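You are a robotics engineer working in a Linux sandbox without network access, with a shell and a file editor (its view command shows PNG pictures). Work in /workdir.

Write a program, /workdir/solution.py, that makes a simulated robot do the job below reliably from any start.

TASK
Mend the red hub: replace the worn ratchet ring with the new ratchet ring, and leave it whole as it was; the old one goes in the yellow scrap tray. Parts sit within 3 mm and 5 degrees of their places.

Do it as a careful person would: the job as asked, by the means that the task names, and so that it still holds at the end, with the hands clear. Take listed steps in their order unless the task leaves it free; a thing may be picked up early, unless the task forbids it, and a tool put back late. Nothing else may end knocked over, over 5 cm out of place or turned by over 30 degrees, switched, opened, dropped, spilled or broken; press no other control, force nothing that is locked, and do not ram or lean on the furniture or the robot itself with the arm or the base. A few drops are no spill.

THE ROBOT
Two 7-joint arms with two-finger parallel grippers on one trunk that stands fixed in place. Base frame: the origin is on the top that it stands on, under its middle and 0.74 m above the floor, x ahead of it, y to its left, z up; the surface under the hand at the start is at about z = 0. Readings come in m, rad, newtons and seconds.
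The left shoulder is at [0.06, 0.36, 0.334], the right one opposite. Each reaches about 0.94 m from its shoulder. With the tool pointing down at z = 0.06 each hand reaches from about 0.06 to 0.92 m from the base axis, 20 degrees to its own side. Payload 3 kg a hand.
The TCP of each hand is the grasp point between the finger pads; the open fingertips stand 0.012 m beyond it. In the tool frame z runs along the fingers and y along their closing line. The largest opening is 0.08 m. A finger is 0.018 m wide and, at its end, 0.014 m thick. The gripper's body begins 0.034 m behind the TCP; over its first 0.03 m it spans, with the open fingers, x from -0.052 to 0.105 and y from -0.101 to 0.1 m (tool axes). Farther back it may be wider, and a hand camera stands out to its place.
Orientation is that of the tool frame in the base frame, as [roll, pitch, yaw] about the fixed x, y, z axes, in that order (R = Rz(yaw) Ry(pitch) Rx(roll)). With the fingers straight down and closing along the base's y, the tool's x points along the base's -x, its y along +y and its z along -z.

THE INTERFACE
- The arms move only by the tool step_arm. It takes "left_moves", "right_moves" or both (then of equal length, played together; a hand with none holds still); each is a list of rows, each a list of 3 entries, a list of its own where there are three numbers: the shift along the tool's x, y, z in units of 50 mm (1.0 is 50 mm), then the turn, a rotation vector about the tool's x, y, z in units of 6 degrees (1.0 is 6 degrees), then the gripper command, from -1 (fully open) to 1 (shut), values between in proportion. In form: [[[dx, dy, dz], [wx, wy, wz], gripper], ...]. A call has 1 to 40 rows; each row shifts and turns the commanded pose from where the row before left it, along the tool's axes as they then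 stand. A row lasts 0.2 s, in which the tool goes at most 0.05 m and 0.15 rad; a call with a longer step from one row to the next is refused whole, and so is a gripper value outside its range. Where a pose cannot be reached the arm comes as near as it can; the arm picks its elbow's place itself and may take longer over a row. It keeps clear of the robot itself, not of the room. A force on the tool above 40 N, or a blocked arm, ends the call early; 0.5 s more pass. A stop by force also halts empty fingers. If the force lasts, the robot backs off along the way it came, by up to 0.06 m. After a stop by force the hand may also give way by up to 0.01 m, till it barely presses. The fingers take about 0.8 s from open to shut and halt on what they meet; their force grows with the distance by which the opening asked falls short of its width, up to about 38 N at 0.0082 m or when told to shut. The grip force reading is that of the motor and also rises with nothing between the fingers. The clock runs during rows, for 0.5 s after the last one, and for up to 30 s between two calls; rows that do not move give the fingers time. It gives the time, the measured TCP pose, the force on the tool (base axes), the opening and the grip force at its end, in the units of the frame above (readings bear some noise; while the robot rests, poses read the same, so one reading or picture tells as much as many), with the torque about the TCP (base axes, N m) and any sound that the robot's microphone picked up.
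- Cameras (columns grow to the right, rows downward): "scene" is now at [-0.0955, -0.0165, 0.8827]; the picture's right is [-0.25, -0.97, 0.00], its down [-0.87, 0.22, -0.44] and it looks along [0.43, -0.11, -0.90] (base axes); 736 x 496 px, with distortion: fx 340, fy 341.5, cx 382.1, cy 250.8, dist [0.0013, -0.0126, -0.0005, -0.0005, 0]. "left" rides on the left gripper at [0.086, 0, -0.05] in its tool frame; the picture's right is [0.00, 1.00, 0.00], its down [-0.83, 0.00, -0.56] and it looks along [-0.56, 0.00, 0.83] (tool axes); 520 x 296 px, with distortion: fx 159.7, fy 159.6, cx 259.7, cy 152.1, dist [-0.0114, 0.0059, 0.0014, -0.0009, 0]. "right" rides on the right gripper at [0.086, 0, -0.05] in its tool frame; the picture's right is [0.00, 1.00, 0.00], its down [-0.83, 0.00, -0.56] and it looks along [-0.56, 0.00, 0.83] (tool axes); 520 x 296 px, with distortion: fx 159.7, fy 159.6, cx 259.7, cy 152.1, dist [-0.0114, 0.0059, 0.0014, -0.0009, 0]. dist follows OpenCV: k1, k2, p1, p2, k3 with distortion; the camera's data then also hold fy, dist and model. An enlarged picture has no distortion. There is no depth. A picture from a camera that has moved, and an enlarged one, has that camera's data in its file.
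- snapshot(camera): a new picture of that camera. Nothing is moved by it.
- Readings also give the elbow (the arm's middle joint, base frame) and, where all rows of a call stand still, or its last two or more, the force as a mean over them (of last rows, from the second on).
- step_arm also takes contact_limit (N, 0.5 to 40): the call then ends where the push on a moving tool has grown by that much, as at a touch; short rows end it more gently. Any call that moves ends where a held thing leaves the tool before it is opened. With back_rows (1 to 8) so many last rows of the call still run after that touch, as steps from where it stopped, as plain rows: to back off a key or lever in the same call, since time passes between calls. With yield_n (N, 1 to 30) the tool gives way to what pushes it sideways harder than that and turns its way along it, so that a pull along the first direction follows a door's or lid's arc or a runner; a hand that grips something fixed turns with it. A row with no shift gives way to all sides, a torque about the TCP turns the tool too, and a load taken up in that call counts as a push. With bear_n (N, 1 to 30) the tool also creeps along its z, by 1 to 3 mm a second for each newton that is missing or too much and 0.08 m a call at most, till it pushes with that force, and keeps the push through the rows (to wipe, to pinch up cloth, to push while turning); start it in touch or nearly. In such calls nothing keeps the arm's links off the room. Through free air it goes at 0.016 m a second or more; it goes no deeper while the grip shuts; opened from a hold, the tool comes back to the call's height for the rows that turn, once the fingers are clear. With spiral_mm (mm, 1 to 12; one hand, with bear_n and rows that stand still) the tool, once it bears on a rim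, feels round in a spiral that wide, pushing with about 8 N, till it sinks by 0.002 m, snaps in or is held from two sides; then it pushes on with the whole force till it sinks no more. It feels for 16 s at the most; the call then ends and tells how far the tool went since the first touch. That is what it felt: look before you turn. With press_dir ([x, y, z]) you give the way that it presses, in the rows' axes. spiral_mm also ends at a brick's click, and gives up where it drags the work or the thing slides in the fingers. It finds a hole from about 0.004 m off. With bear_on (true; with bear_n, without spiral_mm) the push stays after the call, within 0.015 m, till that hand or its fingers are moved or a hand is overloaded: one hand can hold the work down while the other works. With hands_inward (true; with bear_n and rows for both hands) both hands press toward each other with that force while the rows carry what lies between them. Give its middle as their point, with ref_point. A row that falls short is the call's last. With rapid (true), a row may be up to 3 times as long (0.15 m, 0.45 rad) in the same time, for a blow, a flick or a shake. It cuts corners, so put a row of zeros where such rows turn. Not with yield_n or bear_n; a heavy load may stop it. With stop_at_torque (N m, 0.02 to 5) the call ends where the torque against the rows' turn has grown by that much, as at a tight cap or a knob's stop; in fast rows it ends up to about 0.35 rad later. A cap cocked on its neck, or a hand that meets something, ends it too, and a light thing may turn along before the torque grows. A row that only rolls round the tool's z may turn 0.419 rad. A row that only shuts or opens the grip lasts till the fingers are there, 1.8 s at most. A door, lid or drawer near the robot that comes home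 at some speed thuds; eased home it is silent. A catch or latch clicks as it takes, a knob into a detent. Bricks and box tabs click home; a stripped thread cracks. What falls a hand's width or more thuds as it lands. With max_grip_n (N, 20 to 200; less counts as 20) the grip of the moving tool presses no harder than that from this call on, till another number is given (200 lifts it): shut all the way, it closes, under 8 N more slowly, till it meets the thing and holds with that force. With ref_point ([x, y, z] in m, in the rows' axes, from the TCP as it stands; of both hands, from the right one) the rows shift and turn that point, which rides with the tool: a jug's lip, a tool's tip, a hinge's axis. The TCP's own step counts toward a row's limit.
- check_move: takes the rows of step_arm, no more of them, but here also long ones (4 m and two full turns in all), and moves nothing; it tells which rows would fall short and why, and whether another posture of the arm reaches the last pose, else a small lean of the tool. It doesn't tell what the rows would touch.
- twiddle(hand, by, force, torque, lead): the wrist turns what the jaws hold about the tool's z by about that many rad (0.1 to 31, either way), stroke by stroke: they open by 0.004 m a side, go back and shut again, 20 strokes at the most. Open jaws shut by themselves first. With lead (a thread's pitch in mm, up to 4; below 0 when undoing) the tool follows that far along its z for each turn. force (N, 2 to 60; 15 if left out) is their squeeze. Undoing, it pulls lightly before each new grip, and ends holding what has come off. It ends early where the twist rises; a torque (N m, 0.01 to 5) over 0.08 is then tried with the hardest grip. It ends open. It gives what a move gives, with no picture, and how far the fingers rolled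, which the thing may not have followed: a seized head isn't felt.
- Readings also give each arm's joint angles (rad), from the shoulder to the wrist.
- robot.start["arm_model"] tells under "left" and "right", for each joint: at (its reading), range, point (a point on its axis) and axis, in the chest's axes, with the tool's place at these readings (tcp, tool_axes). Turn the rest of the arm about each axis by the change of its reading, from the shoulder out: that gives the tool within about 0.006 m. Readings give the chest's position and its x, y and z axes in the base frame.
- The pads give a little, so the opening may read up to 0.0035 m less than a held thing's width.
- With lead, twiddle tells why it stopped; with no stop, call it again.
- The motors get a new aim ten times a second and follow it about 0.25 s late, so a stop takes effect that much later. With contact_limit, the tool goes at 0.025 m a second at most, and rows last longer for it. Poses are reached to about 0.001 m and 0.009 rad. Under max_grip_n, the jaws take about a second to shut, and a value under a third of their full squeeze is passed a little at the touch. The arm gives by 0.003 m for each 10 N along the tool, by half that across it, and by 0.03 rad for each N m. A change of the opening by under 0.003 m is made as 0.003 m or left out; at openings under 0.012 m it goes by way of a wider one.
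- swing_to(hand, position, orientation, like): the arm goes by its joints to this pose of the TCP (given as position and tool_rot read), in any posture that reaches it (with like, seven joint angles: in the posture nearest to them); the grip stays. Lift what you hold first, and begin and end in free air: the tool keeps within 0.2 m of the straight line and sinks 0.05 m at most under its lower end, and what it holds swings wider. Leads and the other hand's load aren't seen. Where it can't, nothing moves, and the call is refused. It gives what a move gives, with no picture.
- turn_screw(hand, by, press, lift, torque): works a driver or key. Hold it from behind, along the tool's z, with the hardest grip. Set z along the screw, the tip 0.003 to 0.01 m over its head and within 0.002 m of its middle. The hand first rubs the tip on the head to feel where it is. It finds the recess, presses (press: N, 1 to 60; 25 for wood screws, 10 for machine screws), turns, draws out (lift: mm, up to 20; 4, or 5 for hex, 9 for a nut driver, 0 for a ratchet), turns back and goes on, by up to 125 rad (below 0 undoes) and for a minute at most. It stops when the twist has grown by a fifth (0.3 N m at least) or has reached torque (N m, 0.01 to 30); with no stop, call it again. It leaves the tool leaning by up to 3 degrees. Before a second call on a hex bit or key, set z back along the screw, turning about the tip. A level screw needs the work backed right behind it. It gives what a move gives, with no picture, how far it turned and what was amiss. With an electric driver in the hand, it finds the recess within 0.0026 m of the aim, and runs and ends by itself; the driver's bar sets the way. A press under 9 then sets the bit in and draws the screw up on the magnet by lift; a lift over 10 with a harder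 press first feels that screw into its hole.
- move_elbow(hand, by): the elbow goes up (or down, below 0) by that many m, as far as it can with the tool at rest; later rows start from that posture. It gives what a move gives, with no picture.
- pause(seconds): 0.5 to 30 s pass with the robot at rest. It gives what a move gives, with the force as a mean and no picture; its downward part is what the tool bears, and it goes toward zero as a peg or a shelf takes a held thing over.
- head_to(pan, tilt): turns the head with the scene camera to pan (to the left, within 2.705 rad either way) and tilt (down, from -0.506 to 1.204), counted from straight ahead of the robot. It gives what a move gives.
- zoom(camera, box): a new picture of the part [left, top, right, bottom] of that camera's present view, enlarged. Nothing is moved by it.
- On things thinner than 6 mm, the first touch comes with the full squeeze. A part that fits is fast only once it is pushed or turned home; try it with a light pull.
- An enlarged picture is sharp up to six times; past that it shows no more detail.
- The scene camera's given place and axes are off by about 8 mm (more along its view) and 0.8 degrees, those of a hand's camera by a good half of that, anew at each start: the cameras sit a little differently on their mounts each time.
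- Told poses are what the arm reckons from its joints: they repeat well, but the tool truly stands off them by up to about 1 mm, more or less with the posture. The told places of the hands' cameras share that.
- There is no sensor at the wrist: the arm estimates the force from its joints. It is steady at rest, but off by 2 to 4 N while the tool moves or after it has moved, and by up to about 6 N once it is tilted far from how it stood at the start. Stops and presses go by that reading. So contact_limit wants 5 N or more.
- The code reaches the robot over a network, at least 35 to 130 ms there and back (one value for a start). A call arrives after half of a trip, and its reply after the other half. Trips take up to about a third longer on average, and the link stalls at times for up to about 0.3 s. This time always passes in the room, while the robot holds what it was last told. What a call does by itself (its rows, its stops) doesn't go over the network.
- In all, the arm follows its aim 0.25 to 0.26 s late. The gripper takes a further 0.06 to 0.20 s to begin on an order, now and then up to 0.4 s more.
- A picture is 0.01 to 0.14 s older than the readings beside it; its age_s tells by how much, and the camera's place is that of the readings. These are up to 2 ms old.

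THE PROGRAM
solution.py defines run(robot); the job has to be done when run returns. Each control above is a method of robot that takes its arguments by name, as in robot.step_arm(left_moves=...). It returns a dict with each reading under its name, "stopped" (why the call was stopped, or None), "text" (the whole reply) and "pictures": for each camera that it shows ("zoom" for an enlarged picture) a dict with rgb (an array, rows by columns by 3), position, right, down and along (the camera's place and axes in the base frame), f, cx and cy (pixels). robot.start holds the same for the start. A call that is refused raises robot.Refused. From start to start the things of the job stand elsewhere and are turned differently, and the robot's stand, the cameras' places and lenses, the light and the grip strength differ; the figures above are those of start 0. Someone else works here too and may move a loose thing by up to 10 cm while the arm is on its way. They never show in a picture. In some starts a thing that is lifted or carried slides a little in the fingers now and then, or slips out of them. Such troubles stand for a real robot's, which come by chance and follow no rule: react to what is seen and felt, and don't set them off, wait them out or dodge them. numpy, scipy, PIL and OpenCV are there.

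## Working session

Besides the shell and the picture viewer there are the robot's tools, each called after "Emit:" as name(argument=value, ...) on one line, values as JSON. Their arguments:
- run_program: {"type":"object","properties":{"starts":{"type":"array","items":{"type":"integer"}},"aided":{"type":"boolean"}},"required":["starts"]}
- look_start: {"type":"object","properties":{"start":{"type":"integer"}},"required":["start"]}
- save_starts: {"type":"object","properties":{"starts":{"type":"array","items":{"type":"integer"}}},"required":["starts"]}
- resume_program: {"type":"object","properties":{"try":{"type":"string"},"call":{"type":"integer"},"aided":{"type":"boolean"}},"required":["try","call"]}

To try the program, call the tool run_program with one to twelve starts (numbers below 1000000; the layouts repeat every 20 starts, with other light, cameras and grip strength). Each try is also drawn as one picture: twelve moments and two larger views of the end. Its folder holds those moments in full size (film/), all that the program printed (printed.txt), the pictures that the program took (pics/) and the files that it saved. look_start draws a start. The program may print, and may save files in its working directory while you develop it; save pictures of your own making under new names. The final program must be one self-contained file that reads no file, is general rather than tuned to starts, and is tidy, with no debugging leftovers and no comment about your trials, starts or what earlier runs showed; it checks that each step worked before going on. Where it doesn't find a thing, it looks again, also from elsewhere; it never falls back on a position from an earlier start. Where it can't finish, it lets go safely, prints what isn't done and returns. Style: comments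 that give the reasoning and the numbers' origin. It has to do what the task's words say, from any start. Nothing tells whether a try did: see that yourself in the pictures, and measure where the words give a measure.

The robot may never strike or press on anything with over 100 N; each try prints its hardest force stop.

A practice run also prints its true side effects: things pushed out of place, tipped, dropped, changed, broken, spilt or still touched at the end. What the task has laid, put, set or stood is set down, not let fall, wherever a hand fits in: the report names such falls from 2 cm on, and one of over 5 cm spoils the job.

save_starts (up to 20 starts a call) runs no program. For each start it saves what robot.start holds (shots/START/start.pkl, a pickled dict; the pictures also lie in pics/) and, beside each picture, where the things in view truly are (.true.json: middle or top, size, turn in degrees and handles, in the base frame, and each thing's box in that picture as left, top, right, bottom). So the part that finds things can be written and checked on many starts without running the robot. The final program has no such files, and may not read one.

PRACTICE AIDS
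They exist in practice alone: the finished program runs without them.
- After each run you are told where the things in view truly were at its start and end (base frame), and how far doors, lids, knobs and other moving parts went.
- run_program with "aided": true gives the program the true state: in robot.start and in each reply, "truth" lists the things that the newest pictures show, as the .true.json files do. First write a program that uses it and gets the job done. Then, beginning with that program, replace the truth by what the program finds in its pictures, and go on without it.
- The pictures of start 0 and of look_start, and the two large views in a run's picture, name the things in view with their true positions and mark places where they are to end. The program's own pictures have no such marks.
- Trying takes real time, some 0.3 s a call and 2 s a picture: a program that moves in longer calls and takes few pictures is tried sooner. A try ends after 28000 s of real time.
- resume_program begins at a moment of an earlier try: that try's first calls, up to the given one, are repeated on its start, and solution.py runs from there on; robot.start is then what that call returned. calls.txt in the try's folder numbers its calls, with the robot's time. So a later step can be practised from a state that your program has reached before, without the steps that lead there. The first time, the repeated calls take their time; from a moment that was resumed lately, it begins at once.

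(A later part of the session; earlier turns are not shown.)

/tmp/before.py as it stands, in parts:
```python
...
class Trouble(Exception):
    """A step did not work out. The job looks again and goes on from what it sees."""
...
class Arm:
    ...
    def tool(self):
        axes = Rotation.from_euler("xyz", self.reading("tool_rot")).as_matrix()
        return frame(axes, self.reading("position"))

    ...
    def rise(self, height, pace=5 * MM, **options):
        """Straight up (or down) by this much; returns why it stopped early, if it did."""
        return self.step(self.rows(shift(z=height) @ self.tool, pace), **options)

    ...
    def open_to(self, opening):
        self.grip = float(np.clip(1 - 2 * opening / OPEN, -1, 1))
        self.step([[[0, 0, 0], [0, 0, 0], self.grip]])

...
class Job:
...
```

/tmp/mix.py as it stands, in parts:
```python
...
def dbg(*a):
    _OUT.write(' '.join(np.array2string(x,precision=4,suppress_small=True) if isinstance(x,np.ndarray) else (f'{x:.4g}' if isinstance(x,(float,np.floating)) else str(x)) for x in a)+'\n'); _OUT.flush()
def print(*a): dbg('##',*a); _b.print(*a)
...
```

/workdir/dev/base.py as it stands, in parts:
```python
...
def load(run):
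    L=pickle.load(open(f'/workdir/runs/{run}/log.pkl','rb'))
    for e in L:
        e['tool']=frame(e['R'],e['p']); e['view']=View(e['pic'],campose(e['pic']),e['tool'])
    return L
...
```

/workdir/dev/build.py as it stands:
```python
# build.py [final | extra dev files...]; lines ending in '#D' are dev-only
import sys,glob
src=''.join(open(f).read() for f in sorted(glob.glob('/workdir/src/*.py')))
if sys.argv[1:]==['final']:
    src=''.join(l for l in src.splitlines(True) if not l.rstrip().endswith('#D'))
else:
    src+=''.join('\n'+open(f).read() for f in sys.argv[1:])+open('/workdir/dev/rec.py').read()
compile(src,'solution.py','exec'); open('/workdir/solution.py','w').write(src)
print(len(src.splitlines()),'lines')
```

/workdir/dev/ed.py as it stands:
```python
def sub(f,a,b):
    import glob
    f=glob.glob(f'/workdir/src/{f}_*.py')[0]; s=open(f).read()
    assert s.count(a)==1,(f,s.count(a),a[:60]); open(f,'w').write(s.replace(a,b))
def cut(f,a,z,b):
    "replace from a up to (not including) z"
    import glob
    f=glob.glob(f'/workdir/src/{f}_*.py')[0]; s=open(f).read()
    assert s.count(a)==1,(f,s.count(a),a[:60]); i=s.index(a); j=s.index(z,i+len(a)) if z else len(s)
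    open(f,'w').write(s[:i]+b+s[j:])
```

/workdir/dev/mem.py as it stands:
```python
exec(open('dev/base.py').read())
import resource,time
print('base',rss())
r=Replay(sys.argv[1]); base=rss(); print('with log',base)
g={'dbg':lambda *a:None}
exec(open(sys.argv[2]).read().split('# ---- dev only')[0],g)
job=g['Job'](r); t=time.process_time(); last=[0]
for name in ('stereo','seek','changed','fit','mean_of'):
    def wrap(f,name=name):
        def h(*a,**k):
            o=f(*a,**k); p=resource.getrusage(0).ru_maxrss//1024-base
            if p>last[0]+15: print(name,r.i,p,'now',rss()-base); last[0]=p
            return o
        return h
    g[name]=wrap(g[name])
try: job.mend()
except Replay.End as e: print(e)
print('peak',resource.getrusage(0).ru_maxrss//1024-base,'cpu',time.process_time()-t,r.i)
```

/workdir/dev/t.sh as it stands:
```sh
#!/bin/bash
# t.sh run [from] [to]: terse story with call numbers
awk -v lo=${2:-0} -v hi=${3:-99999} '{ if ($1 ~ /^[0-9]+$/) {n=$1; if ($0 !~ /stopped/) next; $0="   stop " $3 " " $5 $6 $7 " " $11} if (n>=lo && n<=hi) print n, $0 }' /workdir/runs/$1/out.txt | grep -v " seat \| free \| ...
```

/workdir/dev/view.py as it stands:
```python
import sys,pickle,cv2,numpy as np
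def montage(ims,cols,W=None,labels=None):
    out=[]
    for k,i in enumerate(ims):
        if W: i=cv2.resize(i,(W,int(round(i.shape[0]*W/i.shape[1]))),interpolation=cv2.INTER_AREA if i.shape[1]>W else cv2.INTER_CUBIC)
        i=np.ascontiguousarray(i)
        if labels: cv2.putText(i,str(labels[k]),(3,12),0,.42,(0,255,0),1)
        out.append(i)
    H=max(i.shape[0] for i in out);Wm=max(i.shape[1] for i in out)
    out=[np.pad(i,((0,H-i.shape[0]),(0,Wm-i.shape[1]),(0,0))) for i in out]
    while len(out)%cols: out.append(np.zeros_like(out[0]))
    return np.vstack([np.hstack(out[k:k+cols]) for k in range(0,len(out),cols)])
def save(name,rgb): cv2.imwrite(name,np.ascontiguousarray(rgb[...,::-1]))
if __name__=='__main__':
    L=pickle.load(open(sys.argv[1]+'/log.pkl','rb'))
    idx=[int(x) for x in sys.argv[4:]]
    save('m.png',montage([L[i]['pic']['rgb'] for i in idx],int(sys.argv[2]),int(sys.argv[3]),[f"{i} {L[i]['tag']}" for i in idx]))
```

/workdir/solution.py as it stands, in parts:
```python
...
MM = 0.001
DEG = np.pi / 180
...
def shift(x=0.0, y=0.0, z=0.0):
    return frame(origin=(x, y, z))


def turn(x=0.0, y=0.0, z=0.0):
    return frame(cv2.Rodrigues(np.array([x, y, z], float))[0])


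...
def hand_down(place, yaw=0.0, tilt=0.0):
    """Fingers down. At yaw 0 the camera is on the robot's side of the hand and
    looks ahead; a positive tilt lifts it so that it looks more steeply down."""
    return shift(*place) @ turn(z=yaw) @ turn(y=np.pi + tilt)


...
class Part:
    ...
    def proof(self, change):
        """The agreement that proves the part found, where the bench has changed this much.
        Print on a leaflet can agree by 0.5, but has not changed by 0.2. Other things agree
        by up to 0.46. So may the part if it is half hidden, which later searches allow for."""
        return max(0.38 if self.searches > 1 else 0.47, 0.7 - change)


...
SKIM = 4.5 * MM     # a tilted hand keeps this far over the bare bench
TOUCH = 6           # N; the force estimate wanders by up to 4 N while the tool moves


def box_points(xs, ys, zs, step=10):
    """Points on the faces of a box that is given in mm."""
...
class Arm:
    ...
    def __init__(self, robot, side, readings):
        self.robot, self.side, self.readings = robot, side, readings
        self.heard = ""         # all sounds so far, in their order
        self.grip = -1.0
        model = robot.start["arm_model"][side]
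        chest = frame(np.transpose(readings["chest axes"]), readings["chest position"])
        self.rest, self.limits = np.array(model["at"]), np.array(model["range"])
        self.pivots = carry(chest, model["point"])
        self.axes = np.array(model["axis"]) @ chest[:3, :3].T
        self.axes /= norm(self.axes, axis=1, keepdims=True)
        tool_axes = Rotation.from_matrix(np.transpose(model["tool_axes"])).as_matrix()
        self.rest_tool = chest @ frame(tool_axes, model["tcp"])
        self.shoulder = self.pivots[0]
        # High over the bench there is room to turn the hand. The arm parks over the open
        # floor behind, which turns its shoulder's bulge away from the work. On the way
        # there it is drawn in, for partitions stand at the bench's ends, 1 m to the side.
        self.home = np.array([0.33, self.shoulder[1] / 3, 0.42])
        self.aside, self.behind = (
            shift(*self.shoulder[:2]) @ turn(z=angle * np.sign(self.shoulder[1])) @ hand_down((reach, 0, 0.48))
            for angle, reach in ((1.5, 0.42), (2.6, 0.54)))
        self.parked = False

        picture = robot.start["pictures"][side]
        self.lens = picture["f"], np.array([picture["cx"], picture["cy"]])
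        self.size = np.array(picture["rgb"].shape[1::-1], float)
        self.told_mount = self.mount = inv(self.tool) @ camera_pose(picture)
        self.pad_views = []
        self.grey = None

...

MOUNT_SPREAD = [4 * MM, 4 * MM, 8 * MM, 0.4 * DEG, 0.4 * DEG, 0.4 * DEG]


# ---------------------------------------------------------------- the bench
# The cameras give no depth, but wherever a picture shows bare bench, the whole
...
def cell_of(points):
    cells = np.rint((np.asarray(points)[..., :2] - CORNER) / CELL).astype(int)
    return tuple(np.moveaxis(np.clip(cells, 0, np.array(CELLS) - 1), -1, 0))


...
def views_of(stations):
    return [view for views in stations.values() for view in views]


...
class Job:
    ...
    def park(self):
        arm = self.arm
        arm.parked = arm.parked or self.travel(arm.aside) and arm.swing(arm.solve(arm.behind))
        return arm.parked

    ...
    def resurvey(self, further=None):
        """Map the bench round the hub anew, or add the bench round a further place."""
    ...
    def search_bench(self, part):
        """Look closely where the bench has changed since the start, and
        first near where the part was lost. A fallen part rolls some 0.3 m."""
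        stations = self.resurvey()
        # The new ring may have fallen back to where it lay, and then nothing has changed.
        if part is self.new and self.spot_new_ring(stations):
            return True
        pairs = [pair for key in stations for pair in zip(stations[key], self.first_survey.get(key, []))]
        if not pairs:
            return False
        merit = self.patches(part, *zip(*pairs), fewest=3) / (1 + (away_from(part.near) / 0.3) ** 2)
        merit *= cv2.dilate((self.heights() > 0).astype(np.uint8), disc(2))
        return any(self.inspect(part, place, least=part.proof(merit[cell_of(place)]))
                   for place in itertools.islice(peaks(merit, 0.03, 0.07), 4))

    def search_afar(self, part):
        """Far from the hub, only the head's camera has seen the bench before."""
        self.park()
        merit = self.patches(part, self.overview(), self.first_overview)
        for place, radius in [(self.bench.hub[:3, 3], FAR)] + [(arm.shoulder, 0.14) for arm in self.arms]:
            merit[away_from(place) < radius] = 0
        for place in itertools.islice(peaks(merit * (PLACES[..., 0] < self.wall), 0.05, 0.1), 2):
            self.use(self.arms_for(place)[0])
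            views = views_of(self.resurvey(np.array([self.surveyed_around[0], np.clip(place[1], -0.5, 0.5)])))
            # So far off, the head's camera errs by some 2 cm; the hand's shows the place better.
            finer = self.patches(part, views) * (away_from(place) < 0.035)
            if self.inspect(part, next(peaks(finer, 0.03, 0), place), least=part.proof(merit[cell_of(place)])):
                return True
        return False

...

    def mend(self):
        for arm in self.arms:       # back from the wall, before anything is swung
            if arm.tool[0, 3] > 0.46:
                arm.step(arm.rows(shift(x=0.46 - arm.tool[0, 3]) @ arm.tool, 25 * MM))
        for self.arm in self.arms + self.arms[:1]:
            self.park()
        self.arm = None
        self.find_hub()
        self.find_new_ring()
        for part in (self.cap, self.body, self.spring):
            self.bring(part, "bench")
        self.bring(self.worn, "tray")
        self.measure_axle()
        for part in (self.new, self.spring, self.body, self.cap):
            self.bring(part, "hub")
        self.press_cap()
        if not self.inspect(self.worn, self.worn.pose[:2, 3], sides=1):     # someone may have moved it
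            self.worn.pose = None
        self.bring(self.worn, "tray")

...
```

```bash
cd /workdir && X=zzz dev/t.sh 032_start156 | sed -n '/DROP worn/,/grip new/p' | head -40; echo; X=zzz dev/t.sh 032_start159 | grep -B8 -A4 "fingers missed"; grep -B4 "fingers missed" runs/032_start159/out.txt | cut -c1-120; echo; X=zzz dev/t.sh 032_start165 | grep -B22 -A6 "was not found"
```

```text
316 ## DROP worn ring [0.420 -0.312 0.021 ]
358 likely worn ring (0.424,-0.312)0.38 (0.564,-0.200)0.06 (0.412,-0.112)0.06 (0.568,-0.360)0.06 (0.436,-0.068)0.05
369 shows worn ring 0.269 0 [0.433 -0.323 0.019] 45.37
369 ## MISSED identify worn ring ([0.438, -0.268, 0.009], 0)
375 shows worn ring 0.540 0.132 [0.309 -0.165 0.119] 0.161
377 shows worn ring 0.649 0.098 [0.312 -0.165 0.118] 26.68
392 afar worn ring (-0.076,0.728)0.07 (-0.100,0.684)0.05 (-0.048,0.788)0.04 (0.512,0.272)0.02
392 ## the worn ring was not found
404 shows worn ring 0.535 0.083 [0.309 -0.165 0.119] 0.113
406 shows worn ring 0.636 0.041 [0.310 -0.165 0.120] 15.28
440 likely worn ring (0.440,-0.268)0.41 (0.412,-0.112)0.07 (0.356,-0.204)0.06 (0.276,-0.212)0.06 (0.436,-0.068)0.05
450 shows worn ring 0.749 0.528 [0.439 -0.267 0.003] 0.021
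451 ## RIGHT identify worn ring [1. 0.1 -0.8] lean 0 true [0.438, -0.268, 0.009] 0
456 grip new ring left [0.190 -0.135 0.014] [0. 0.]

222 grip worn ring left [0.259 -0.014 0.134] [0. 0.]
231 down worn ring left [0.368 -0.16 0.021] [0. 0.]
238 shows worn ring 0.479 0.835 [0.368 -0.160 0.048] 0.370
242 stop l [0.367,-0.159,0.021] 0.028
246 shows worn ring 0.614 0.676 [0.368 -0.16 0.003] 0.003
251 grip new ring left [0.261 0.145 0.015] [15. 15.]
258 shows new ring 0.753 0.940 [0.263 0.143 -0.000] 0.018
258 teeth 0.001 0.868
264 ## the fingers missed the new ring
309 shows new ring 0.785 0.889 [0.182 0.144 0.000] 0.210
309 teeth 0.000 0.856
309 ## RIGHT identify new ring [0.6 0.9 -0.4] lean 0 true [0.182, 0.144, 0.005] 0
309 grip new ring left [0.182 0.144 0.017] [30. 30.]
  261 step_ l 355 [0.2616, 0.1444, 0.0152] [-0.4, -2.0, 0.0] 0.0417 [0.78, 0.26, 0.05] 
  262 step_ l 356.4 [0.2614, 0.1443, 0.0152] [-0.4, -1.6, -0.1] 0 [0.78, 0.26, 0.04] 
  263 step_ l 357.9 [0.2614, 0.1443, 0.0151] [-0.3, -1.7, -0.1] 0.0428 [0.78, 0.26, 0.04] 
  264 step_ l 359.7 [0.2611, 0.1448, 0.0593] [-1.2, -1.7, -0.4] 0.0428 [0.79, 0.08, 0.02] 
## the fingers missed the new ring

506 thread new ring [0.334 0.425 0.722]
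511 shows new ring 0.518 0.650 [0.259 0.084 0.12 ] 0.087
511 grip spring right [0.162 0.176 0.013] [0.051 0. ]
518 shows spring 0.652 1 [0.162 0.176 0.000] 0.055
528 shows spring 0.823 0.835 [0.261 0.084 0.198] 0.325
531 ## DROP spring [0.259 0.084 0.189]
541 shows spring 0.755 0.775 [0.259 0.084 0.129] 0.217
541 grip body right [0.357 0.244 0.024] [0. 0.]
549 shows body 0.828 0.750 [0.357 0.244 0.000] 0.020
554 ## DROP body [0.357 0.243 0.039 ]
593 likely body (0.356,0.236)0.51 (0.608,0.236)0.08 (0.492,0.120)0.07 (0.460,0.140)0.07 (0.368,0.264)0.07
607 shows body 0.083 0 [0.348 0.247 0.004] 0.128
607 ## MISSED identify body ([0.286, 0.175, 0.02], 0)
643 shows body 0.139 0 [0.595 0.241 -0. ] 0.243
643 ## MISSED identify body ([0.286, 0.175, 0.02], 0)
650 shows body 0.225 0 [0.493 0.093 0.018] 92.75
650 ## MISSED identify body ([0.286, 0.175, 0.02], 0)
658 shows body 0.266 0 [0.49 0.148 0.019] 93.95
658 ## MISSED identify body ([0.286, 0.175, 0.02], 0)
676 shows body 0.156 0.034 [0.259 0.084 0.118] 0.168
678 shows body 0.248 0.013 [0.257 0.079 0.118] 25.58
692 afar body (0.264,-0.468)0.05 (0.580,-0.332)0.02
692 ## the body was not found
703 shows body 0.186 0.025 [0.259 0.084 0.118] 0.299
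705 shows body 0.228 0.016 [0.257 0.078 0.119] 25.88
739 likely body (0.284,0.172)0.45 (0.248,-0.028)0.05 (0.348,-0.044)0.05 (0.296,0.200)0.04 (0.236,0.120)0.03
755 shows body 0.832 0.708 [0.285 0.174 0.000] 0.048
755 ## RIGHT identify body [-0.5 -0.4 0.7] lean 0 true [0.286, 0.175, 0.02] 0
755 grip body right [0.285 0.175 0.028] [15. -15.]
```

```bash
cd /workdir && sed -i '1s/.*/import pickle,sys,glob,functools,itertools/' dev/base.py && python3 dev/mem.py 030_start45 /tmp/mix.py
```

```text
base 78
with log 133
mean_of 20 50 now 50
fit 32 66 now 61
mean_of 71 133 now 94
the freehub body is no longer where it was
looking for the freehub body
mean_of 355 153 now 96
fit 371 176 now 144
peak 176 cpu 54.842253252 454
```

```bash
cd /workdir && cat > dev/trayfall.py <<'EOF'
DROP_N=0
_sf=Job.still_free; _T=[]
def _still_free(s,p,place,level):
    if level and not _T:
        _T.append(1); s.arm.rise(.07); dbg('## DROP',p.name,s.arm.tool[:3,3]); s.arm.open_to(.045); s.arm.open_to(0)
        raise Trouble("the part slipped out of the fingers")
    return _sf(s,p,place,level)
Job.still_free=_still_free
EOF
python3 dev/build.py dev/drop.py dev/trayfall.py
```

```text
2081 lines
```

Emit:
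run_program(starts=[170], aided=true)

```text
start 170: the program ran to its end; ended at 679 s after 474 calls; force stops 0; side effects: hs ring worn was dropped, not set down; picture: runs/033_start170/film.png
truly, at the start (base frame, m): new ratchet ring middle [0.189, -0.042, 0.005], turned 88.0 degrees; black freehub body middle [0.31, -0.115, 0.14], turned -90.0 degrees; axle end cap middle [0.31, -0.115, 0.168], turned -90.0 degrees; scrap top [0.42, -0.26, 0.004], turned -90.0 degrees; sprocket cluster middle [0.33, -0.506, 0.072], turned 90.0 degrees; twenty-one-tooth sprocket middle [0.332, -0.425, 0.054], turned 180.0 degrees; hub service leaflet middle [0.633, -0.121, 0.133], turned -90.0 degrees; nineteen-tooth sprocket middle [0.332, -0.545, 0.05], turned 180.0 degrees; fifteen-tooth sprocket middle [0.33, -0.464, 0.042], turned -90.0 degrees; seventeen-tooth sprocket middle [0.331, -0.385, 0.046], turned 180.0 degrees; sprocket holder middle [0.33, -0.465, 0.019], turned -90.0 degrees; bike computer middle [0.49, 0.14, 0.009], turned -90.0 degrees; short silver riser middle [0.38, 0.14, 0.005], turned -90.0 degrees; cassette leaflet middle [0.634, -0.655, 0.133], turned -90.0 degrees; yellow scrap tray middle [0.42, -0.26, 0.015], turned -90.0 degrees; grey arm pad middle [0.39, 0.227, 0.011], turned -90.0 degrees
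truly, at the end (base frame, m): black freehub body middle [0.31, -0.115, 0.14], turned -165.0 degrees; axle end cap middle [0.31, -0.115, 0.168], turned -75.0 degrees; worn ratchet ring middle [0.416, -0.26, 0.009], turned -90.0 degrees; scrap top [0.42, -0.26, 0.004], turned -90.0 degrees
the part slipped out of the fingers
looking for the worn ring
the spring is no longer where it was
looking for the spring
The hub is mended, and the worn ring lies in the scrap tray.
```

```bash
cd /workdir && cat > /tmp/e.py <<'EOF'
exec(open('dev/ed.py').read())
sub('e','''

MOUNT_SPREAD = [4 * MM, 4 * MM, 8 * MM, 0.4 * DEG, 0.4 * DEG, 0.4 * DEG]
''','')
sub('e','''TOUCH = 6           # N; the force estimate wanders by up to 4 N while the tool moves
''','''TOUCH = 6           # N; the force estimate wanders by up to 4 N while the tool moves
# How far a hand's camera may sit off its told pose: half of the head's 8 mm and 0.8 degrees.
MOUNT_SPREAD = [4 * MM, 4 * MM, 8 * MM, 0.4 * DEG, 0.4 * DEG, 0.4 * DEG]
''')
sub('e','''        self.aside, self.behind = (
            shift(*self.shoulder[:2]) @ turn(z=angle * np.sign(self.shoulder[1])) @ hand_down((reach, 0, 0.48))
''','''        outward = np.sign(self.shoulder[1])
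        self.aside, self.behind = (
            shift(*self.shoulder[:2]) @ turn(z=angle * outward) @ hand_down((reach, 0, 0.48))
''')
sub('h','''            views = views_of(self.resurvey(np.array([self.surveyed_around[0], np.clip(place[1], -0.5, 0.5)])))
''','''            further = np.array([self.surveyed_around[0], np.clip(place[1], -0.5, 0.5)])
            views, least = views_of(self.resurvey(further)), part.proof(merit[cell_of(place)])
''')
sub('h',''', place), least=part.proof(merit[cell_of(place)])):''',''', place), least=least):''')
sub('i','''        for self.arm in self.arms + self.arms[:1]:
            self.park()
''','''        for arm in self.arms + self.arms[:1]:       # the second may have been in the first one's way
            self.arm = arm
            self.park()
''')
sub('i','''    def mend(self):
''','''    def mend(self):
        """The whole job, in the leaflet's order."""
''')
sub('h','''        """Look closely where the bench has changed since the start, and
        first near''','''        """Look closely where the bench has changed since the first survey, and
        first near''')
EOF
python3 /tmp/e.py; python3 dev/build.py final; awk 'length>110 {print FNR": "length}' solution.py; grep -n -i "dbg\|#D\|truth\|open(\|pickle\|traceback" solution.py; grep -n -i "#.*\b\(start\|starts\|trial\|tries\|earlier\|run\|runs\|tested\)\b" solution.py; python3 -m pyflakes solution.py 2>&1 | head; python3 - <<'EOF'
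import ast,re
s=open('/workdir/solution.py').read(); t=ast.parse(s)
names={n.name for n in ast.walk(t) if isinstance(n,(ast.FunctionDef,ast.ClassDef))}
names|={x.id for n in t.body if isinstance(n,ast.Assign) for g in n.targets for x in ast.walk(g) if isinstance(x,ast.Name)}
names|={n.attr for n in ast.walk(t) if isinstance(n,ast.Attribute) and isinstance(n.ctx,ast.Store)}
names|={a.name for n in t.body if isinstance(n,(ast.Import,ast.ImportFrom)) for a in n.names if not a.asname}
print('unused:',[n for n in names if len(re.findall(r'\b'+n+r'\b',s))<2]); print('\n\n\n\n' in s)
exec(s,{})
EOF
md5sum solution.py
```

```text
1985 lines
python3.13: No module named pyflakes
unused: []
False
b4d8b90cdc2dea8e534b9b71c019578e  solution.py
```

Emit:
run_program(starts=[56,57,58,59,60,61,62,63,64,65])

```text
start 56: the program ran to its end; ended at 461 s after 353 calls; force stops 0; side effects: none; picture: runs/034_start56/film.png
truly, at the start (base frame, m): new ratchet ring middle [0.19, -0.135, 0.005], turned -43.0 degrees; black freehub body middle [0.31, -0.165, 0.14], turned -90.0 degrees; axle end cap middle [0.31, -0.165, 0.168], turned -90.0 degrees; scrap top [0.42, -0.31, 0.004], turned -90.0 degrees; sprocket cluster middle [0.33, -0.556, 0.072], turned 90.0 degrees; twenty-one-tooth sprocket middle [0.332, -0.475, 0.054], turned 180.0 degrees; fifteen-tooth sprocket middle [0.33, -0.514, 0.042], turned -90.0 degrees; seventeen-tooth sprocket middle [0.331, -0.435, 0.046], turned 180.0 degrees; nineteen-tooth sprocket middle [0.332, -0.595, 0.05], turned 180.0 degrees; sprocket holder middle [0.33, -0.515, 0.019], turned -90.0 degrees; yellow scrap tray middle [0.42, -0.31, 0.015], turned -90.0 degrees; hub service leaflet middle [0.609, -0.199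, 0.133], turned -88.0 degrees
truly, at the end (base frame, m): black freehub body middle [0.31, -0.165, 0.14], turned -89.0 degrees; axle end cap middle [0.31, -0.165, 0.168], turned -92.0 degrees; worn ratchet ring middle [0.42, -0.313, 0.009], turned -90.0 degrees; scrap top [0.42, -0.31, 0.004], turned -90.0 degrees
The hub is mended, and the worn ring lies in the scrap tray.

start 57: the program ran to its end; ended at 780 s after 497 calls; force stops 0; side effects: none; picture: runs/034_start57/film.png
truly, at the start (base frame, m): new ratchet ring middle [0.205, -0.152, 0.005], turned 124.0 degrees; black freehub body middle [0.31, -0.265, 0.14], turned -90.0 degrees; axle end cap middle [0.31, -0.265, 0.168], turned -90.0 degrees; scrap top [0.42, -0.41, 0.004], turned -90.0 degrees; seventeen-tooth sprocket middle [0.331, -0.535, 0.046], turned 180.0 degrees; twenty-one-tooth sprocket middle [0.332, -0.575, 0.054], turned 180.0 degrees; sprocket cluster middle [0.33, -0.656, 0.072], turned 90.0 degrees; fifteen-tooth sprocket middle [0.33, -0.614, 0.042], turned -90.0 degrees; yellow scrap tray middle [0.42, -0.41, 0.015], turned -90.0 degrees; sprocket holder middle [0.33, -0.615, 0.019], turned -90.0 degrees; nineteen-tooth sprocket middle [0.332, -0.695, 0.05], turned 180.0 degrees; hub service leaflet middle [0.618, -0.316, 0.133], turned -91.0 degrees; bike computer middle [0.49, -0.01, 0.009], turned -90.0 degrees
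truly, at the end (base frame, m): black freehub body middle [0.31, -0.265, 0.14], turned -58.0 degrees; axle end cap middle [0.31, -0.265, 0.168], turned -90.0 degrees; worn ratchet ring middle [0.421, -0.42, 0.009], turned -90.0 degrees; scrap top [0.42, -0.41, 0.004], turned -90.0 degrees
the freehub body is no longer where it was
looking for the freehub body
The hub is mended, and the worn ring lies in the scrap tray.

start 58: the program ran to its end; ended at 467 s after 360 calls; force stops 0; side effects: none; picture: runs/034_start58/film.png
truly, at the start (base frame, m): new ratchet ring middle [0.142, 0.15, 0.005], turned 126.0 degrees; black freehub body middle [0.31, 0.035, 0.14], turned -90.0 degrees; axle end cap middle [0.31, 0.035, 0.168], turned -90.0 degrees; scrap top [0.42, -0.11, 0.004], turned -90.0 degrees; twenty-one-tooth sprocket middle [0.332, -0.275, 0.054], turned 180.0 degrees; seventeen-tooth sprocket middle [0.331, -0.235, 0.046], turned 180.0 degrees; hub service leaflet middle [0.604, -0.002, 0.133], turned -94.0 degrees; sprocket cluster middle [0.33, -0.356, 0.072], turned 90.0 degrees; yellow scrap tray middle [0.42, -0.11, 0.015], turned -90.0 degrees; fifteen-tooth sprocket middle [0.33, -0.314, 0.042], turned -90.0 degrees; nineteen-tooth sprocket middle [0.332, -0.395, 0.05], turned 180.0 degrees; sprocket holder middle [0.33, -0.315, 0.019], turned -90.0 degrees; cassette leaflet middle [0.634, -0.505, 0.133], turned -90.0 degrees
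truly, at the end (base frame, m): black freehub body middle [0.31, 0.035, 0.14], turned -89.0 degrees; axle end cap middle [0.31, 0.035, 0.168], turned -89.0 degrees; worn ratchet ring middle [0.417, -0.109, 0.009], turned -90.0 degrees; scrap top [0.42, -0.11, 0.004], turned -90.0 degrees
The hub is mended, and the worn ring lies in the scrap tray.

start 59: the program ran to its end; ended at 508 s after 357 calls; force stops 0; side effects: none; picture: runs/034_start59/film.png
truly, at the start (base frame, m): new ratchet ring middle [0.264, 0.143, 0.005], turned -145.0 degrees; black freehub body middle [0.26, -0.015, 0.14], turned -90.0 degrees; axle end cap middle [0.26, -0.015, 0.168], turned -90.0 degrees; scrap top [0.37, -0.16, 0.004], turned -90.0 degrees; twenty-one-tooth sprocket middle [0.282, -0.325, 0.054], turned 180.0 degrees; seventeen-tooth sprocket middle [0.281, -0.285, 0.046], turned 180.0 degrees; sprocket cluster middle [0.28, -0.406, 0.072], turned 90.0 degrees; yellow scrap tray middle [0.37, -0.16, 0.015], turned -90.0 degrees; fifteen-tooth sprocket middle [0.28, -0.364, 0.042], turned -90.0 degrees; hub service leaflet middle [0.574, -0.018, 0.133], turned -89.0 degrees; nineteen-tooth sprocket middle [0.282, -0.445, 0.05], turned 180.0 degrees; sprocket holder middle [0.28, -0.365, 0.019], turned -90.0 degrees; cassette leaflet middle [0.584, -0.555, 0.133], turned -90.0 degrees; bike computer middle [0.44, 0.24, 0.009], turned -90.0 degrees
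truly, at the end (base frame, m): black freehub body middle [0.26, -0.015, 0.14], turned -90.0 degrees; axle end cap middle [0.26, -0.015, 0.168], turned -90.0 degrees; worn ratchet ring middle [0.365, -0.16, 0.009], turned -90.0 degrees; scrap top [0.37, -0.16, 0.004], turned -90.0 degrees
The hub is mended, and the worn ring lies in the scrap tray.

start 60: the program ran to its end; ended at 486 s after 361 calls; force stops 0; side effects: none; picture: runs/034_start60/film.png
truly, at the start (base frame, m): new ratchet ring middle [0.217, -0.186, 0.005], turned -24.0 degrees; black freehub body middle [0.31, -0.165, 0.14], turned -90.0 degrees; axle end cap middle [0.31, -0.165, 0.168], turned -90.0 degrees; scrap top [0.42, -0.31, 0.004], turned -90.0 degrees; twenty-one-tooth sprocket middle [0.332, -0.475, 0.054], turned 180.0 degrees; seventeen-tooth sprocket middle [0.331, -0.435, 0.046], turned 180.0 degrees; sprocket cluster middle [0.33, -0.556, 0.072], turned 90.0 degrees; fifteen-tooth sprocket middle [0.33, -0.514, 0.042], turned -90.0 degrees; nineteen-tooth sprocket middle [0.332, -0.595, 0.05], turned 180.0 degrees; sprocket holder middle [0.33, -0.515, 0.019], turned -90.0 degrees; yellow scrap tray middle [0.42, -0.31, 0.015], turned -90.0 degrees; hub service leaflet middle [0.611, -0.221, 0.133], turned -85.0 degrees; bike computer middle [0.49, 0.09, 0.009], turned -90.0 degrees; short silver riser middle [0.38, 0.09, 0.005], turned -90.0 degrees
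truly, at the end (base frame, m): black freehub body middle [0.31, -0.165, 0.14], turned -90.0 degrees; axle end cap middle [0.31, -0.165, 0.168], turned -90.0 degrees; worn ratchet ring middle [0.416, -0.313, 0.009], turned -90.0 degrees; scrap top [0.42, -0.31, 0.004], turned -90.0 degrees
The hub is mended, and the worn ring lies in the scrap tray.

start 61: the program ran to its end; ended at 540 s after 369 calls; force stops 0; side effects: none; picture: runs/034_start61/film.png
truly, at the start (base frame, m): new ratchet ring middle [0.362, -0.123, 0.005], turned 10.0 degrees; black freehub body middle [0.26, -0.215, 0.14], turned -90.0 degrees; axle end cap middle [0.26, -0.215, 0.168], turned -90.0 degrees; scrap top [0.37, -0.36, 0.004], turned -90.0 degrees; twenty-one-tooth sprocket middle [0.282, -0.525, 0.054], turned 180.0 degrees; sprocket cluster middle [0.28, -0.606, 0.072], turned 90.0 degrees; seventeen-tooth sprocket middle [0.281, -0.485, 0.046], turned 180.0 degrees; fifteen-tooth sprocket middle [0.28, -0.564, 0.042], turned -90.0 degrees; hub service leaflet middle [0.564, -0.238, 0.133], turned -98.0 degrees; nineteen-tooth sprocket middle [0.282, -0.645, 0.05], turned 180.0 degrees; sprocket holder middle [0.28, -0.565, 0.019], turned -90.0 degrees; yellow scrap tray middle [0.37, -0.36, 0.015], turned -90.0 degrees; bike computer middle [0.44, 0.04, 0.009], turned -90.0 degrees; short silver riser middle [0.33, 0.04, 0.005], turned -90.0 degrees; grey arm pad middle [0.34, 0.127, 0.011], turned -90.0 degrees
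truly, at the end (base frame, m): new ratchet ring middle [0.26, -0.215, 0.124], turned 10.0 degrees; black freehub body middle [0.26, -0.215, 0.14], turned -90.0 degrees; axle end cap middle [0.26, -0.215, 0.168], turned -90.0 degrees; worn ratchet ring middle [0.368, -0.357, 0.009], turned -90.0 degrees; scrap top [0.37, -0.36, 0.004], turned -90.0 degrees
The hub is mended, and the worn ring lies in the scrap tray.

start 62: the program ran to its end; ended at 572 s after 379 calls; force stops 0; side effects: none; picture: runs/034_start62/film.png
truly, at the start (base frame, m): new ratchet ring middle [0.433, 0.129, 0.005], turned -129.0 degrees; black freehub body middle [0.31, 0.035, 0.14], turned -90.0 degrees; axle end cap middle [0.31, 0.035, 0.168], turned -90.0 degrees; scrap top [0.42, -0.11, 0.004], turned -90.0 degrees; hub service leaflet middle [0.625, -0.04, 0.133], turned -91.0 degrees; bike computer middle [0.49, 0.29, 0.009], turned -90.0 degrees; seventeen-tooth sprocket middle [0.331, -0.235, 0.046], turned 180.0 degrees; twenty-one-tooth sprocket middle [0.332, -0.275, 0.054], turned 180.0 degrees; yellow scrap tray middle [0.42, -0.11, 0.015], turned -90.0 degrees; sprocket cluster middle [0.33, -0.356, 0.072], turned 90.0 degrees; fifteen-tooth sprocket middle [0.33, -0.314, 0.042], turned -90.0 degrees; short silver riser middle [0.38, 0.29, 0.005], turned -90.0 degrees; grey arm pad middle [0.39, 0.377, 0.011], turned -90.0 degrees; nineteen-tooth sprocket middle [0.332, -0.395, 0.05], turned 180.0 degrees; sprocket holder middle [0.33, -0.315, 0.019], turned -90.0 degrees; cassette leaflet middle [0.634, -0.505, 0.133], turned -90.0 degrees
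truly, at the end (base frame, m): new ratchet ring middle [0.31, 0.035, 0.124], turned -129.0 degrees; black freehub body middle [0.31, 0.035, 0.14], turned -90.0 degrees; axle end cap middle [0.31, 0.035, 0.168], turned -91.0 degrees; worn ratchet ring middle [0.417, -0.108, 0.009], turned -90.0 degrees; scrap top [0.42, -0.11, 0.004], turned -90.0 degrees
The hub is mended, and the worn ring lies in the scrap tray.

start 63: the program ran to its end; ended at 676 s after 451 calls; force stops 0; side effects: none; picture: runs/034_start63/film.png
truly, at the start (base frame, m): new ratchet ring middle [0.218, -0.089, 0.005], turned -163.0 degrees; black freehub body middle [0.31, -0.215, 0.14], turned -90.0 degrees; axle end cap middle [0.31, -0.215, 0.168], turned -90.0 degrees; scrap top [0.42, -0.36, 0.004], turned -90.0 degrees; hub service leaflet middle [0.636, -0.234, 0.133], turned -91.0 degrees; bike computer middle [0.49, 0.04, 0.009], turned -90.0 degrees; twenty-one-tooth sprocket middle [0.332, -0.525, 0.054], turned 180.0 degrees; seventeen-tooth sprocket middle [0.331, -0.485, 0.046], turned 180.0 degrees; sprocket cluster middle [0.33, -0.606, 0.072], turned 90.0 degrees; fifteen-tooth sprocket middle [0.33, -0.565, 0.042], turned -90.0 degrees; short silver riser middle [0.38, 0.04, 0.005], turned -90.0 degrees; nineteen-tooth sprocket middle [0.332, -0.645, 0.05], turned 180.0 degrees; grey arm pad middle [0.39, 0.127, 0.011], turned -90.0 degrees; yellow scrap tray middle [0.42, -0.36, 0.015], turned -90.0 degrees; sprocket holder middle [0.33, -0.565, 0.019], turned -90.0 degrees
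truly, at the end (base frame, m): black freehub body middle [0.31, -0.215, 0.14], turned -90.0 degrees; axle end cap middle [0.31, -0.215, 0.168], turned -119.0 degrees; worn ratchet ring middle [0.416, -0.333, 0.009], turned 180.0 degrees; scrap top [0.42, -0.36, 0.004], turned -90.0 degrees
the part slipped out of the fingers
looking for the end cap
The hub is mended, and the worn ring lies in the scrap tray.

start 64: the program ran to its end; ended at 1008 s after 611 calls; force stops 0; side effects: none; picture: runs/034_start64/film.png
truly, at the start (base frame, m): new ratchet ring middle [0.403, -0.209, 0.005], turned -114.0 degrees; black freehub body middle [0.26, -0.215, 0.14], turned -90.0 degrees; axle end cap middle [0.26, -0.215, 0.168], turned -90.0 degrees; scrap top [0.37, -0.36, 0.004], turned -90.0 degrees; sprocket cluster middle [0.28, -0.606, 0.072], turned 90.0 degrees; twenty-one-tooth sprocket middle [0.282, -0.525, 0.054], turned 180.0 degrees; seventeen-tooth sprocket middle [0.281, -0.485, 0.046], turned 180.0 degrees; fifteen-tooth sprocket middle [0.28, -0.564, 0.042], turned -90.0 degrees; nineteen-tooth sprocket middle [0.282, -0.645, 0.05], turned 180.0 degrees; hub service leaflet middle [0.56, -0.235, 0.133], turned -84.0 degrees; sprocket holder middle [0.28, -0.565, 0.019], turned -90.0 degrees; bike computer middle [0.44, 0.04, 0.009], turned -90.0 degrees; yellow scrap tray middle [0.37, -0.36, 0.015], turned -90.0 degrees; short silver riser middle [0.33, 0.04, 0.005], turned -90.0 degrees
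truly, at the end (base frame, m): new ratchet ring middle [0.26, -0.215, 0.124], turned -132.0 degrees; black freehub body middle [0.26, -0.215, 0.14], turned -149.0 degrees; axle end cap middle [0.26, -0.215, 0.168], turned -91.0 degrees; worn ratchet ring middle [0.368, -0.36, 0.009], turned -83.0 degrees; scrap top [0.37, -0.36, 0.004], turned -90.0 degrees
the part slipped out of the fingers
looking for the freehub body
the new ring is no longer where it was
looking for the new ring
the new ring lies the other way round
the part slipped out of the fingers
looking for the new ring
the part slipped out of the fingers
looking for the freehub body
The hub is mended, and the worn ring lies in the scrap tray.

start 65: the program ran to its end; ended at 491 s after 385 calls; force stops 0; side effects: none; picture: runs/034_start65/film.png
truly, at the start (base frame, m): new ratchet ring middle [0.168, -0.006, 0.005], turned 180.0 degrees; black freehub body middle [0.26, 0.085, 0.14], turned -90.0 degrees; axle end cap middle [0.26, 0.085, 0.168], turned -90.0 degrees; scrap top [0.37, -0.06, 0.004], turned -90.0 degrees; cassette leaflet middle [0.584, -0.455, 0.133], turned -90.0 degrees; hub service leaflet middle [0.557, 0.004, 0.133], turned -83.0 degrees; bike computer middle [0.44, 0.34, 0.009], turned -90.0 degrees; short silver riser middle [0.33, 0.34, 0.005], turned -90.0 degrees
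truly, at the end (base frame, m): black freehub body middle [0.26, 0.085, 0.14], turned -90.0 degrees; axle end cap middle [0.26, 0.085, 0.168], turned -90.0 degrees; worn ratchet ring middle [0.368, -0.06, 0.009], turned -90.0 degrees; scrap top [0.37, -0.06, 0.004], turned -90.0 degrees
The hub is mended, and the worn ring lies in the scrap tray.
```

```bash
cd /workdir && ls runs/034_start64/pics | wc -l; ls runs/034_start64/pics | sed -n '200,206p'; f=$(ls runs/034_start64/pics/*zoom*.json | sed -n 60p); echo $f; cat $f | head -c 700; echo; sed -n '300,310p' runs/034_start64/calls.txt
```

```text
258
486_zoom.png
487_zoom.json
487_zoom.png
488_zoom.json
488_zoom.png
492_zoom.json
492_zoom.png
runs/034_start64/pics/290_zoom.json
{"position": [0.2571, -0.2273, 0.4806], "right": [0.0008, 1.0, 0.0016], "down": [0.9603, -0.0013, 0.2791], "along": [0.2791, 0.0014, -0.9603], "f": 412.6, "cx": 501.1, "cy": 120.4, "age_s": 0.133}
300 480.2 s step_arm
301 481.7 s step_arm
302 482.9 s step_arm
303 484.4 s step_arm
304 486.4 s step_arm
305 487.7 s step_arm
306 498.2 s step_arm
307 499.5 s swing_to
308 500.7 s swing_to
309 501.8 s swing_to
310 501.9 s check_move
```

```bash
cd /workdir && cat > dev/pics.py <<'EOF'
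import sys,glob,json,cv2,numpy as np
run,lo,hi=sys.argv[1],int(sys.argv[2]),int(sys.argv[3]); ims=[]
for f in sorted(glob.glob(f'runs/{run}/pics/*_zoom.json')):
    n=int(f.split('/')[-1].split('_')[0]); j=json.load(open(f))
    if lo<=n<=hi and j['position'][2]<.45:
        im=cv2.imread(f[:-4]+'png'); im=cv2.resize(im,(390,222)); cv2.putText(im,f"{n} z{j['position'][2]:.2f}",(4,16),0,.55,(255,0,255),2); ims.append(im)
print(len(ims)); ims=ims[:16]
while len(ims)%4: ims.append(ims[0]*0)
cv2.imwrite('m.png',np.vstack([np.hstack(ims[i:i+4]) for i in range(0,len(ims),4)]))
EOF
python3 dev/pics.py 034_start64 278 450
```

```text
11
```

View /workdir/m.png

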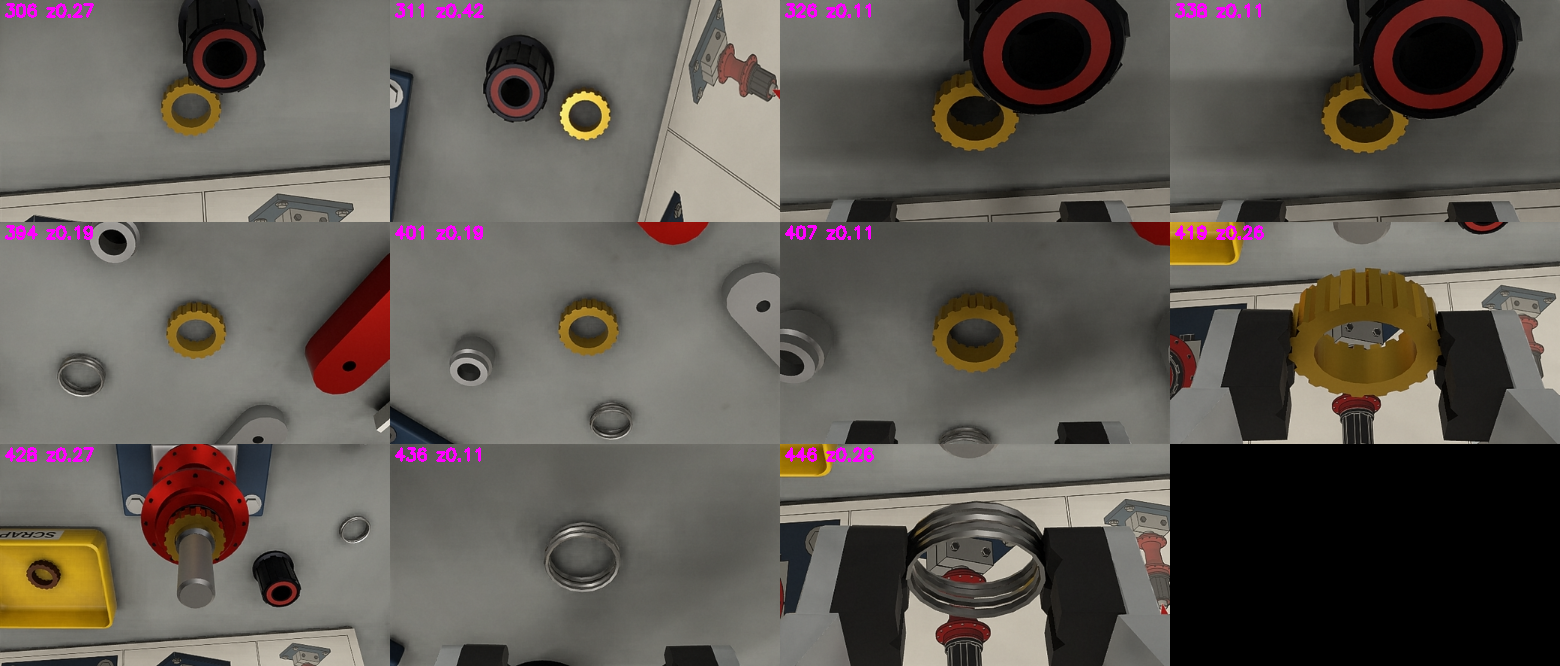

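```bash
cd /workdir && grep -H "^   teeth" runs/*/out.txt | awk '$3>0.005 {print}' | cut -c1-80; ls runs/*/log.pkl | wc -l; ls runs/*/log.pkl | sed 's/runs.//; s/.log.pkl//; s/_start/:/' | tr '\n' ' '
```

```text
runs/017_start107/out.txt:   teeth 0.02477 -0.7613
runs/017_start107/out.txt:   teeth 0.05134 -0.7545
runs/017_start107/out.txt:   teeth 0.06409 -0.5841
runs/024_start108/out.txt:   teeth 0.03036 0.8134
runs/024_start108/out.txt:   teeth 0.03019 0.8113
runs/024_start108/out.txt:   teeth 0.03247 0.8069
runs/024_start108/out.txt:   teeth 0.03255 0.8077
runs/024_start108/out.txt:   teeth 0.03154 0.8073
runs/024_start110/out.txt:   teeth 0.02273 0.8642
runs/024_start110/out.txt:   teeth 0.01536 -0.9946
runs/024_start110/out.txt:   teeth 0.08798 0.5502
runs/024_start110/out.txt:   teeth 0.01746 -0.9959
runs/024_start110/out.txt:   teeth 0.03262 0.9585
runs/024_start110/out.txt:   teeth 0.0131 -0.9946
runs/024_start114/out.txt:   teeth 0.03799 0.8187
runs/024_start114/out.txt:   teeth 0.06181 -0.7717
runs/024_start114/out.txt:   teeth 0.04488 -0.7732
runs/024_start114/out.txt:   teeth 0.04346 -0.7721
runs/024_start114/out.txt:   teeth 0.09005 -0.7707
runs/024_start114/out.txt:   teeth 0.03853 -0.7806
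runs/024_start114/out.txt:   teeth 0.04217 -0.7757
runs/024_start114/out.txt:   teeth 0.03527 -0.7761
runs/024_start114/out.txt:   teeth 0.03408 -0.7796
runs/024_start114/out.txt:   teeth 0.03572 -0.7811
runs/024_start114/out.txt:   teeth 0.04347 -0.7818
runs/024_start114/out.txt:   teeth 0.03609 -0.7793
runs/024_start114/out.txt:   teeth 0.03258 -0.7813
runs/024_start114/out.txt:   teeth 0.03948 -0.7759
runs/024_start114/out.txt:   teeth 0.03307 -0.7775
runs/024_start114/out.txt:   teeth 0.03863 -0.7782
runs/024_start114/out.txt:   teeth 0.03426 -0.7766
runs/024_start114/out.txt:   teeth 0.03102 -0.7776
runs/024_start114/out.txt:   teeth 0.03712 -0.7746
runs/024_start114/out.txt:   teeth 0.02988 -0.7734
runs/024_start114/out.txt:   teeth 0.03461 -0.7742
runs/024_start114/out.txt:   teeth 0.02963 -0.7721
runs/024_start114/out.txt:   teeth 0.03326 -0.7748
runs/024_start114/out.txt:   teeth 0.03455 -0.7768
runs/024_start114/out.txt:   teeth 0.03427 -0.7766
runs/024_start114/out.txt:   teeth 0.03641 -0.7804
runs/024_start114/out.txt:   teeth 0.0344 -0.7811
runs/024_start114/out.txt:   teeth 0.03282 -0.7755
runs/024_start114/out.txt:   teeth 0.03598 -0.7748
runs/024_start114/out.txt:   teeth 0.03426 -0.7767
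runs/024_start114/out.txt:   teeth 0.03688 -0.777
runs/024_start114/out.txt:   teeth 0.03217 -0.7783
runs/024_start114/out.txt:   teeth 0.03434 -0.7728
runs/024_start114/out.txt:   teeth 0.0357 -0.7752
runs/024_start114/out.txt:   teeth 0.03435 -0.7757
runs/024_start114/out.txt:   teeth 0.03319 -0.7728
runs/024_start114/out.txt:   teeth 0.03483 -0.7741
runs/024_start114/out.txt:   teeth 0.03362 -0.7731
runs/024_start114/out.txt:   teeth 0.1169 -0.5188
runs/024_start114/out.txt:   teeth 0.0593 0.5988
runs/024_start114/out.txt:   teeth 0.05831 -0.5182
runs/026_start122/out.txt:   teeth 0.046 -0.5721
92
005:0 006:0 007:1 007:10 007:11 007:17 007:2 007:3 007:5 007:8 009:10 010:1 010:13 010:4 010:6 011:1 011:6 012:1 012:6 013:0 013:1 013:3 014:10 014:7 014:8 014:9 015:17 015:4 015:8 016:17 019:35 020:25 020:35 021:34 022:20 022:21 022:24 022:38 022:39 023:28 023:30 023:32 023:36 026:116 026:117 026:118 026:119 026:120 026:121 026:122 026:123 027:109 028:124 028:126 028:130 028:133 028:135 028:136 029:137 029:138 029:139 029:144 030:44 030:45 030:46 030:47 030:48 030:49 030:50 030:51 030:52 030:53 030:54 030:55 031:147 031:148 031:149 031:150 031:151 031:152 031:153 031:154 032:155 032:156 032:158 032:159 032:160 032:161 032:162 032:163 032:165 033:170 
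```

```bash
cd /workdir && ls dev/*.pkl /tmp/*.pkl 2>/dev/null | head -20; grep -l -i "teeth\|ripple" dev/*.py; for r in 017_start107 024_start108 024_start110 024_start114 026_start122; do echo $r $(ls runs/$r/pics 2>/dev/null | wc -l) $(awk '$1 ~ /^[0-9]+$/ {n=$1} /^   teeth/ && $2>.005 {printf "%s ", n}' runs/$r/out.txt | cut -c1-80); done
```

```text
/tmp/021_start34.pkl
/tmp/022_start20.pkl
/tmp/022_start21.pkl
/tmp/022_start39.pkl
/tmp/023_start28.pkl
/tmp/023_start30.pkl
/tmp/A.pkl
/tmp/B.pkl
/tmp/state_014_start5_240.pkl
/tmp/state_014_start8_186.pkl
dev/cal.pkl
dev/pads.pkl
017_start107 0 1487 1512 1520
024_start108 0 640 693 746 799 852
024_start110 0 355 363 371 379 383 387
024_start114 0 405 416 428 439 450 472 476 494 498 516 523 543 547 567 571 590 594 612 616 636
026_start122 508 454
```

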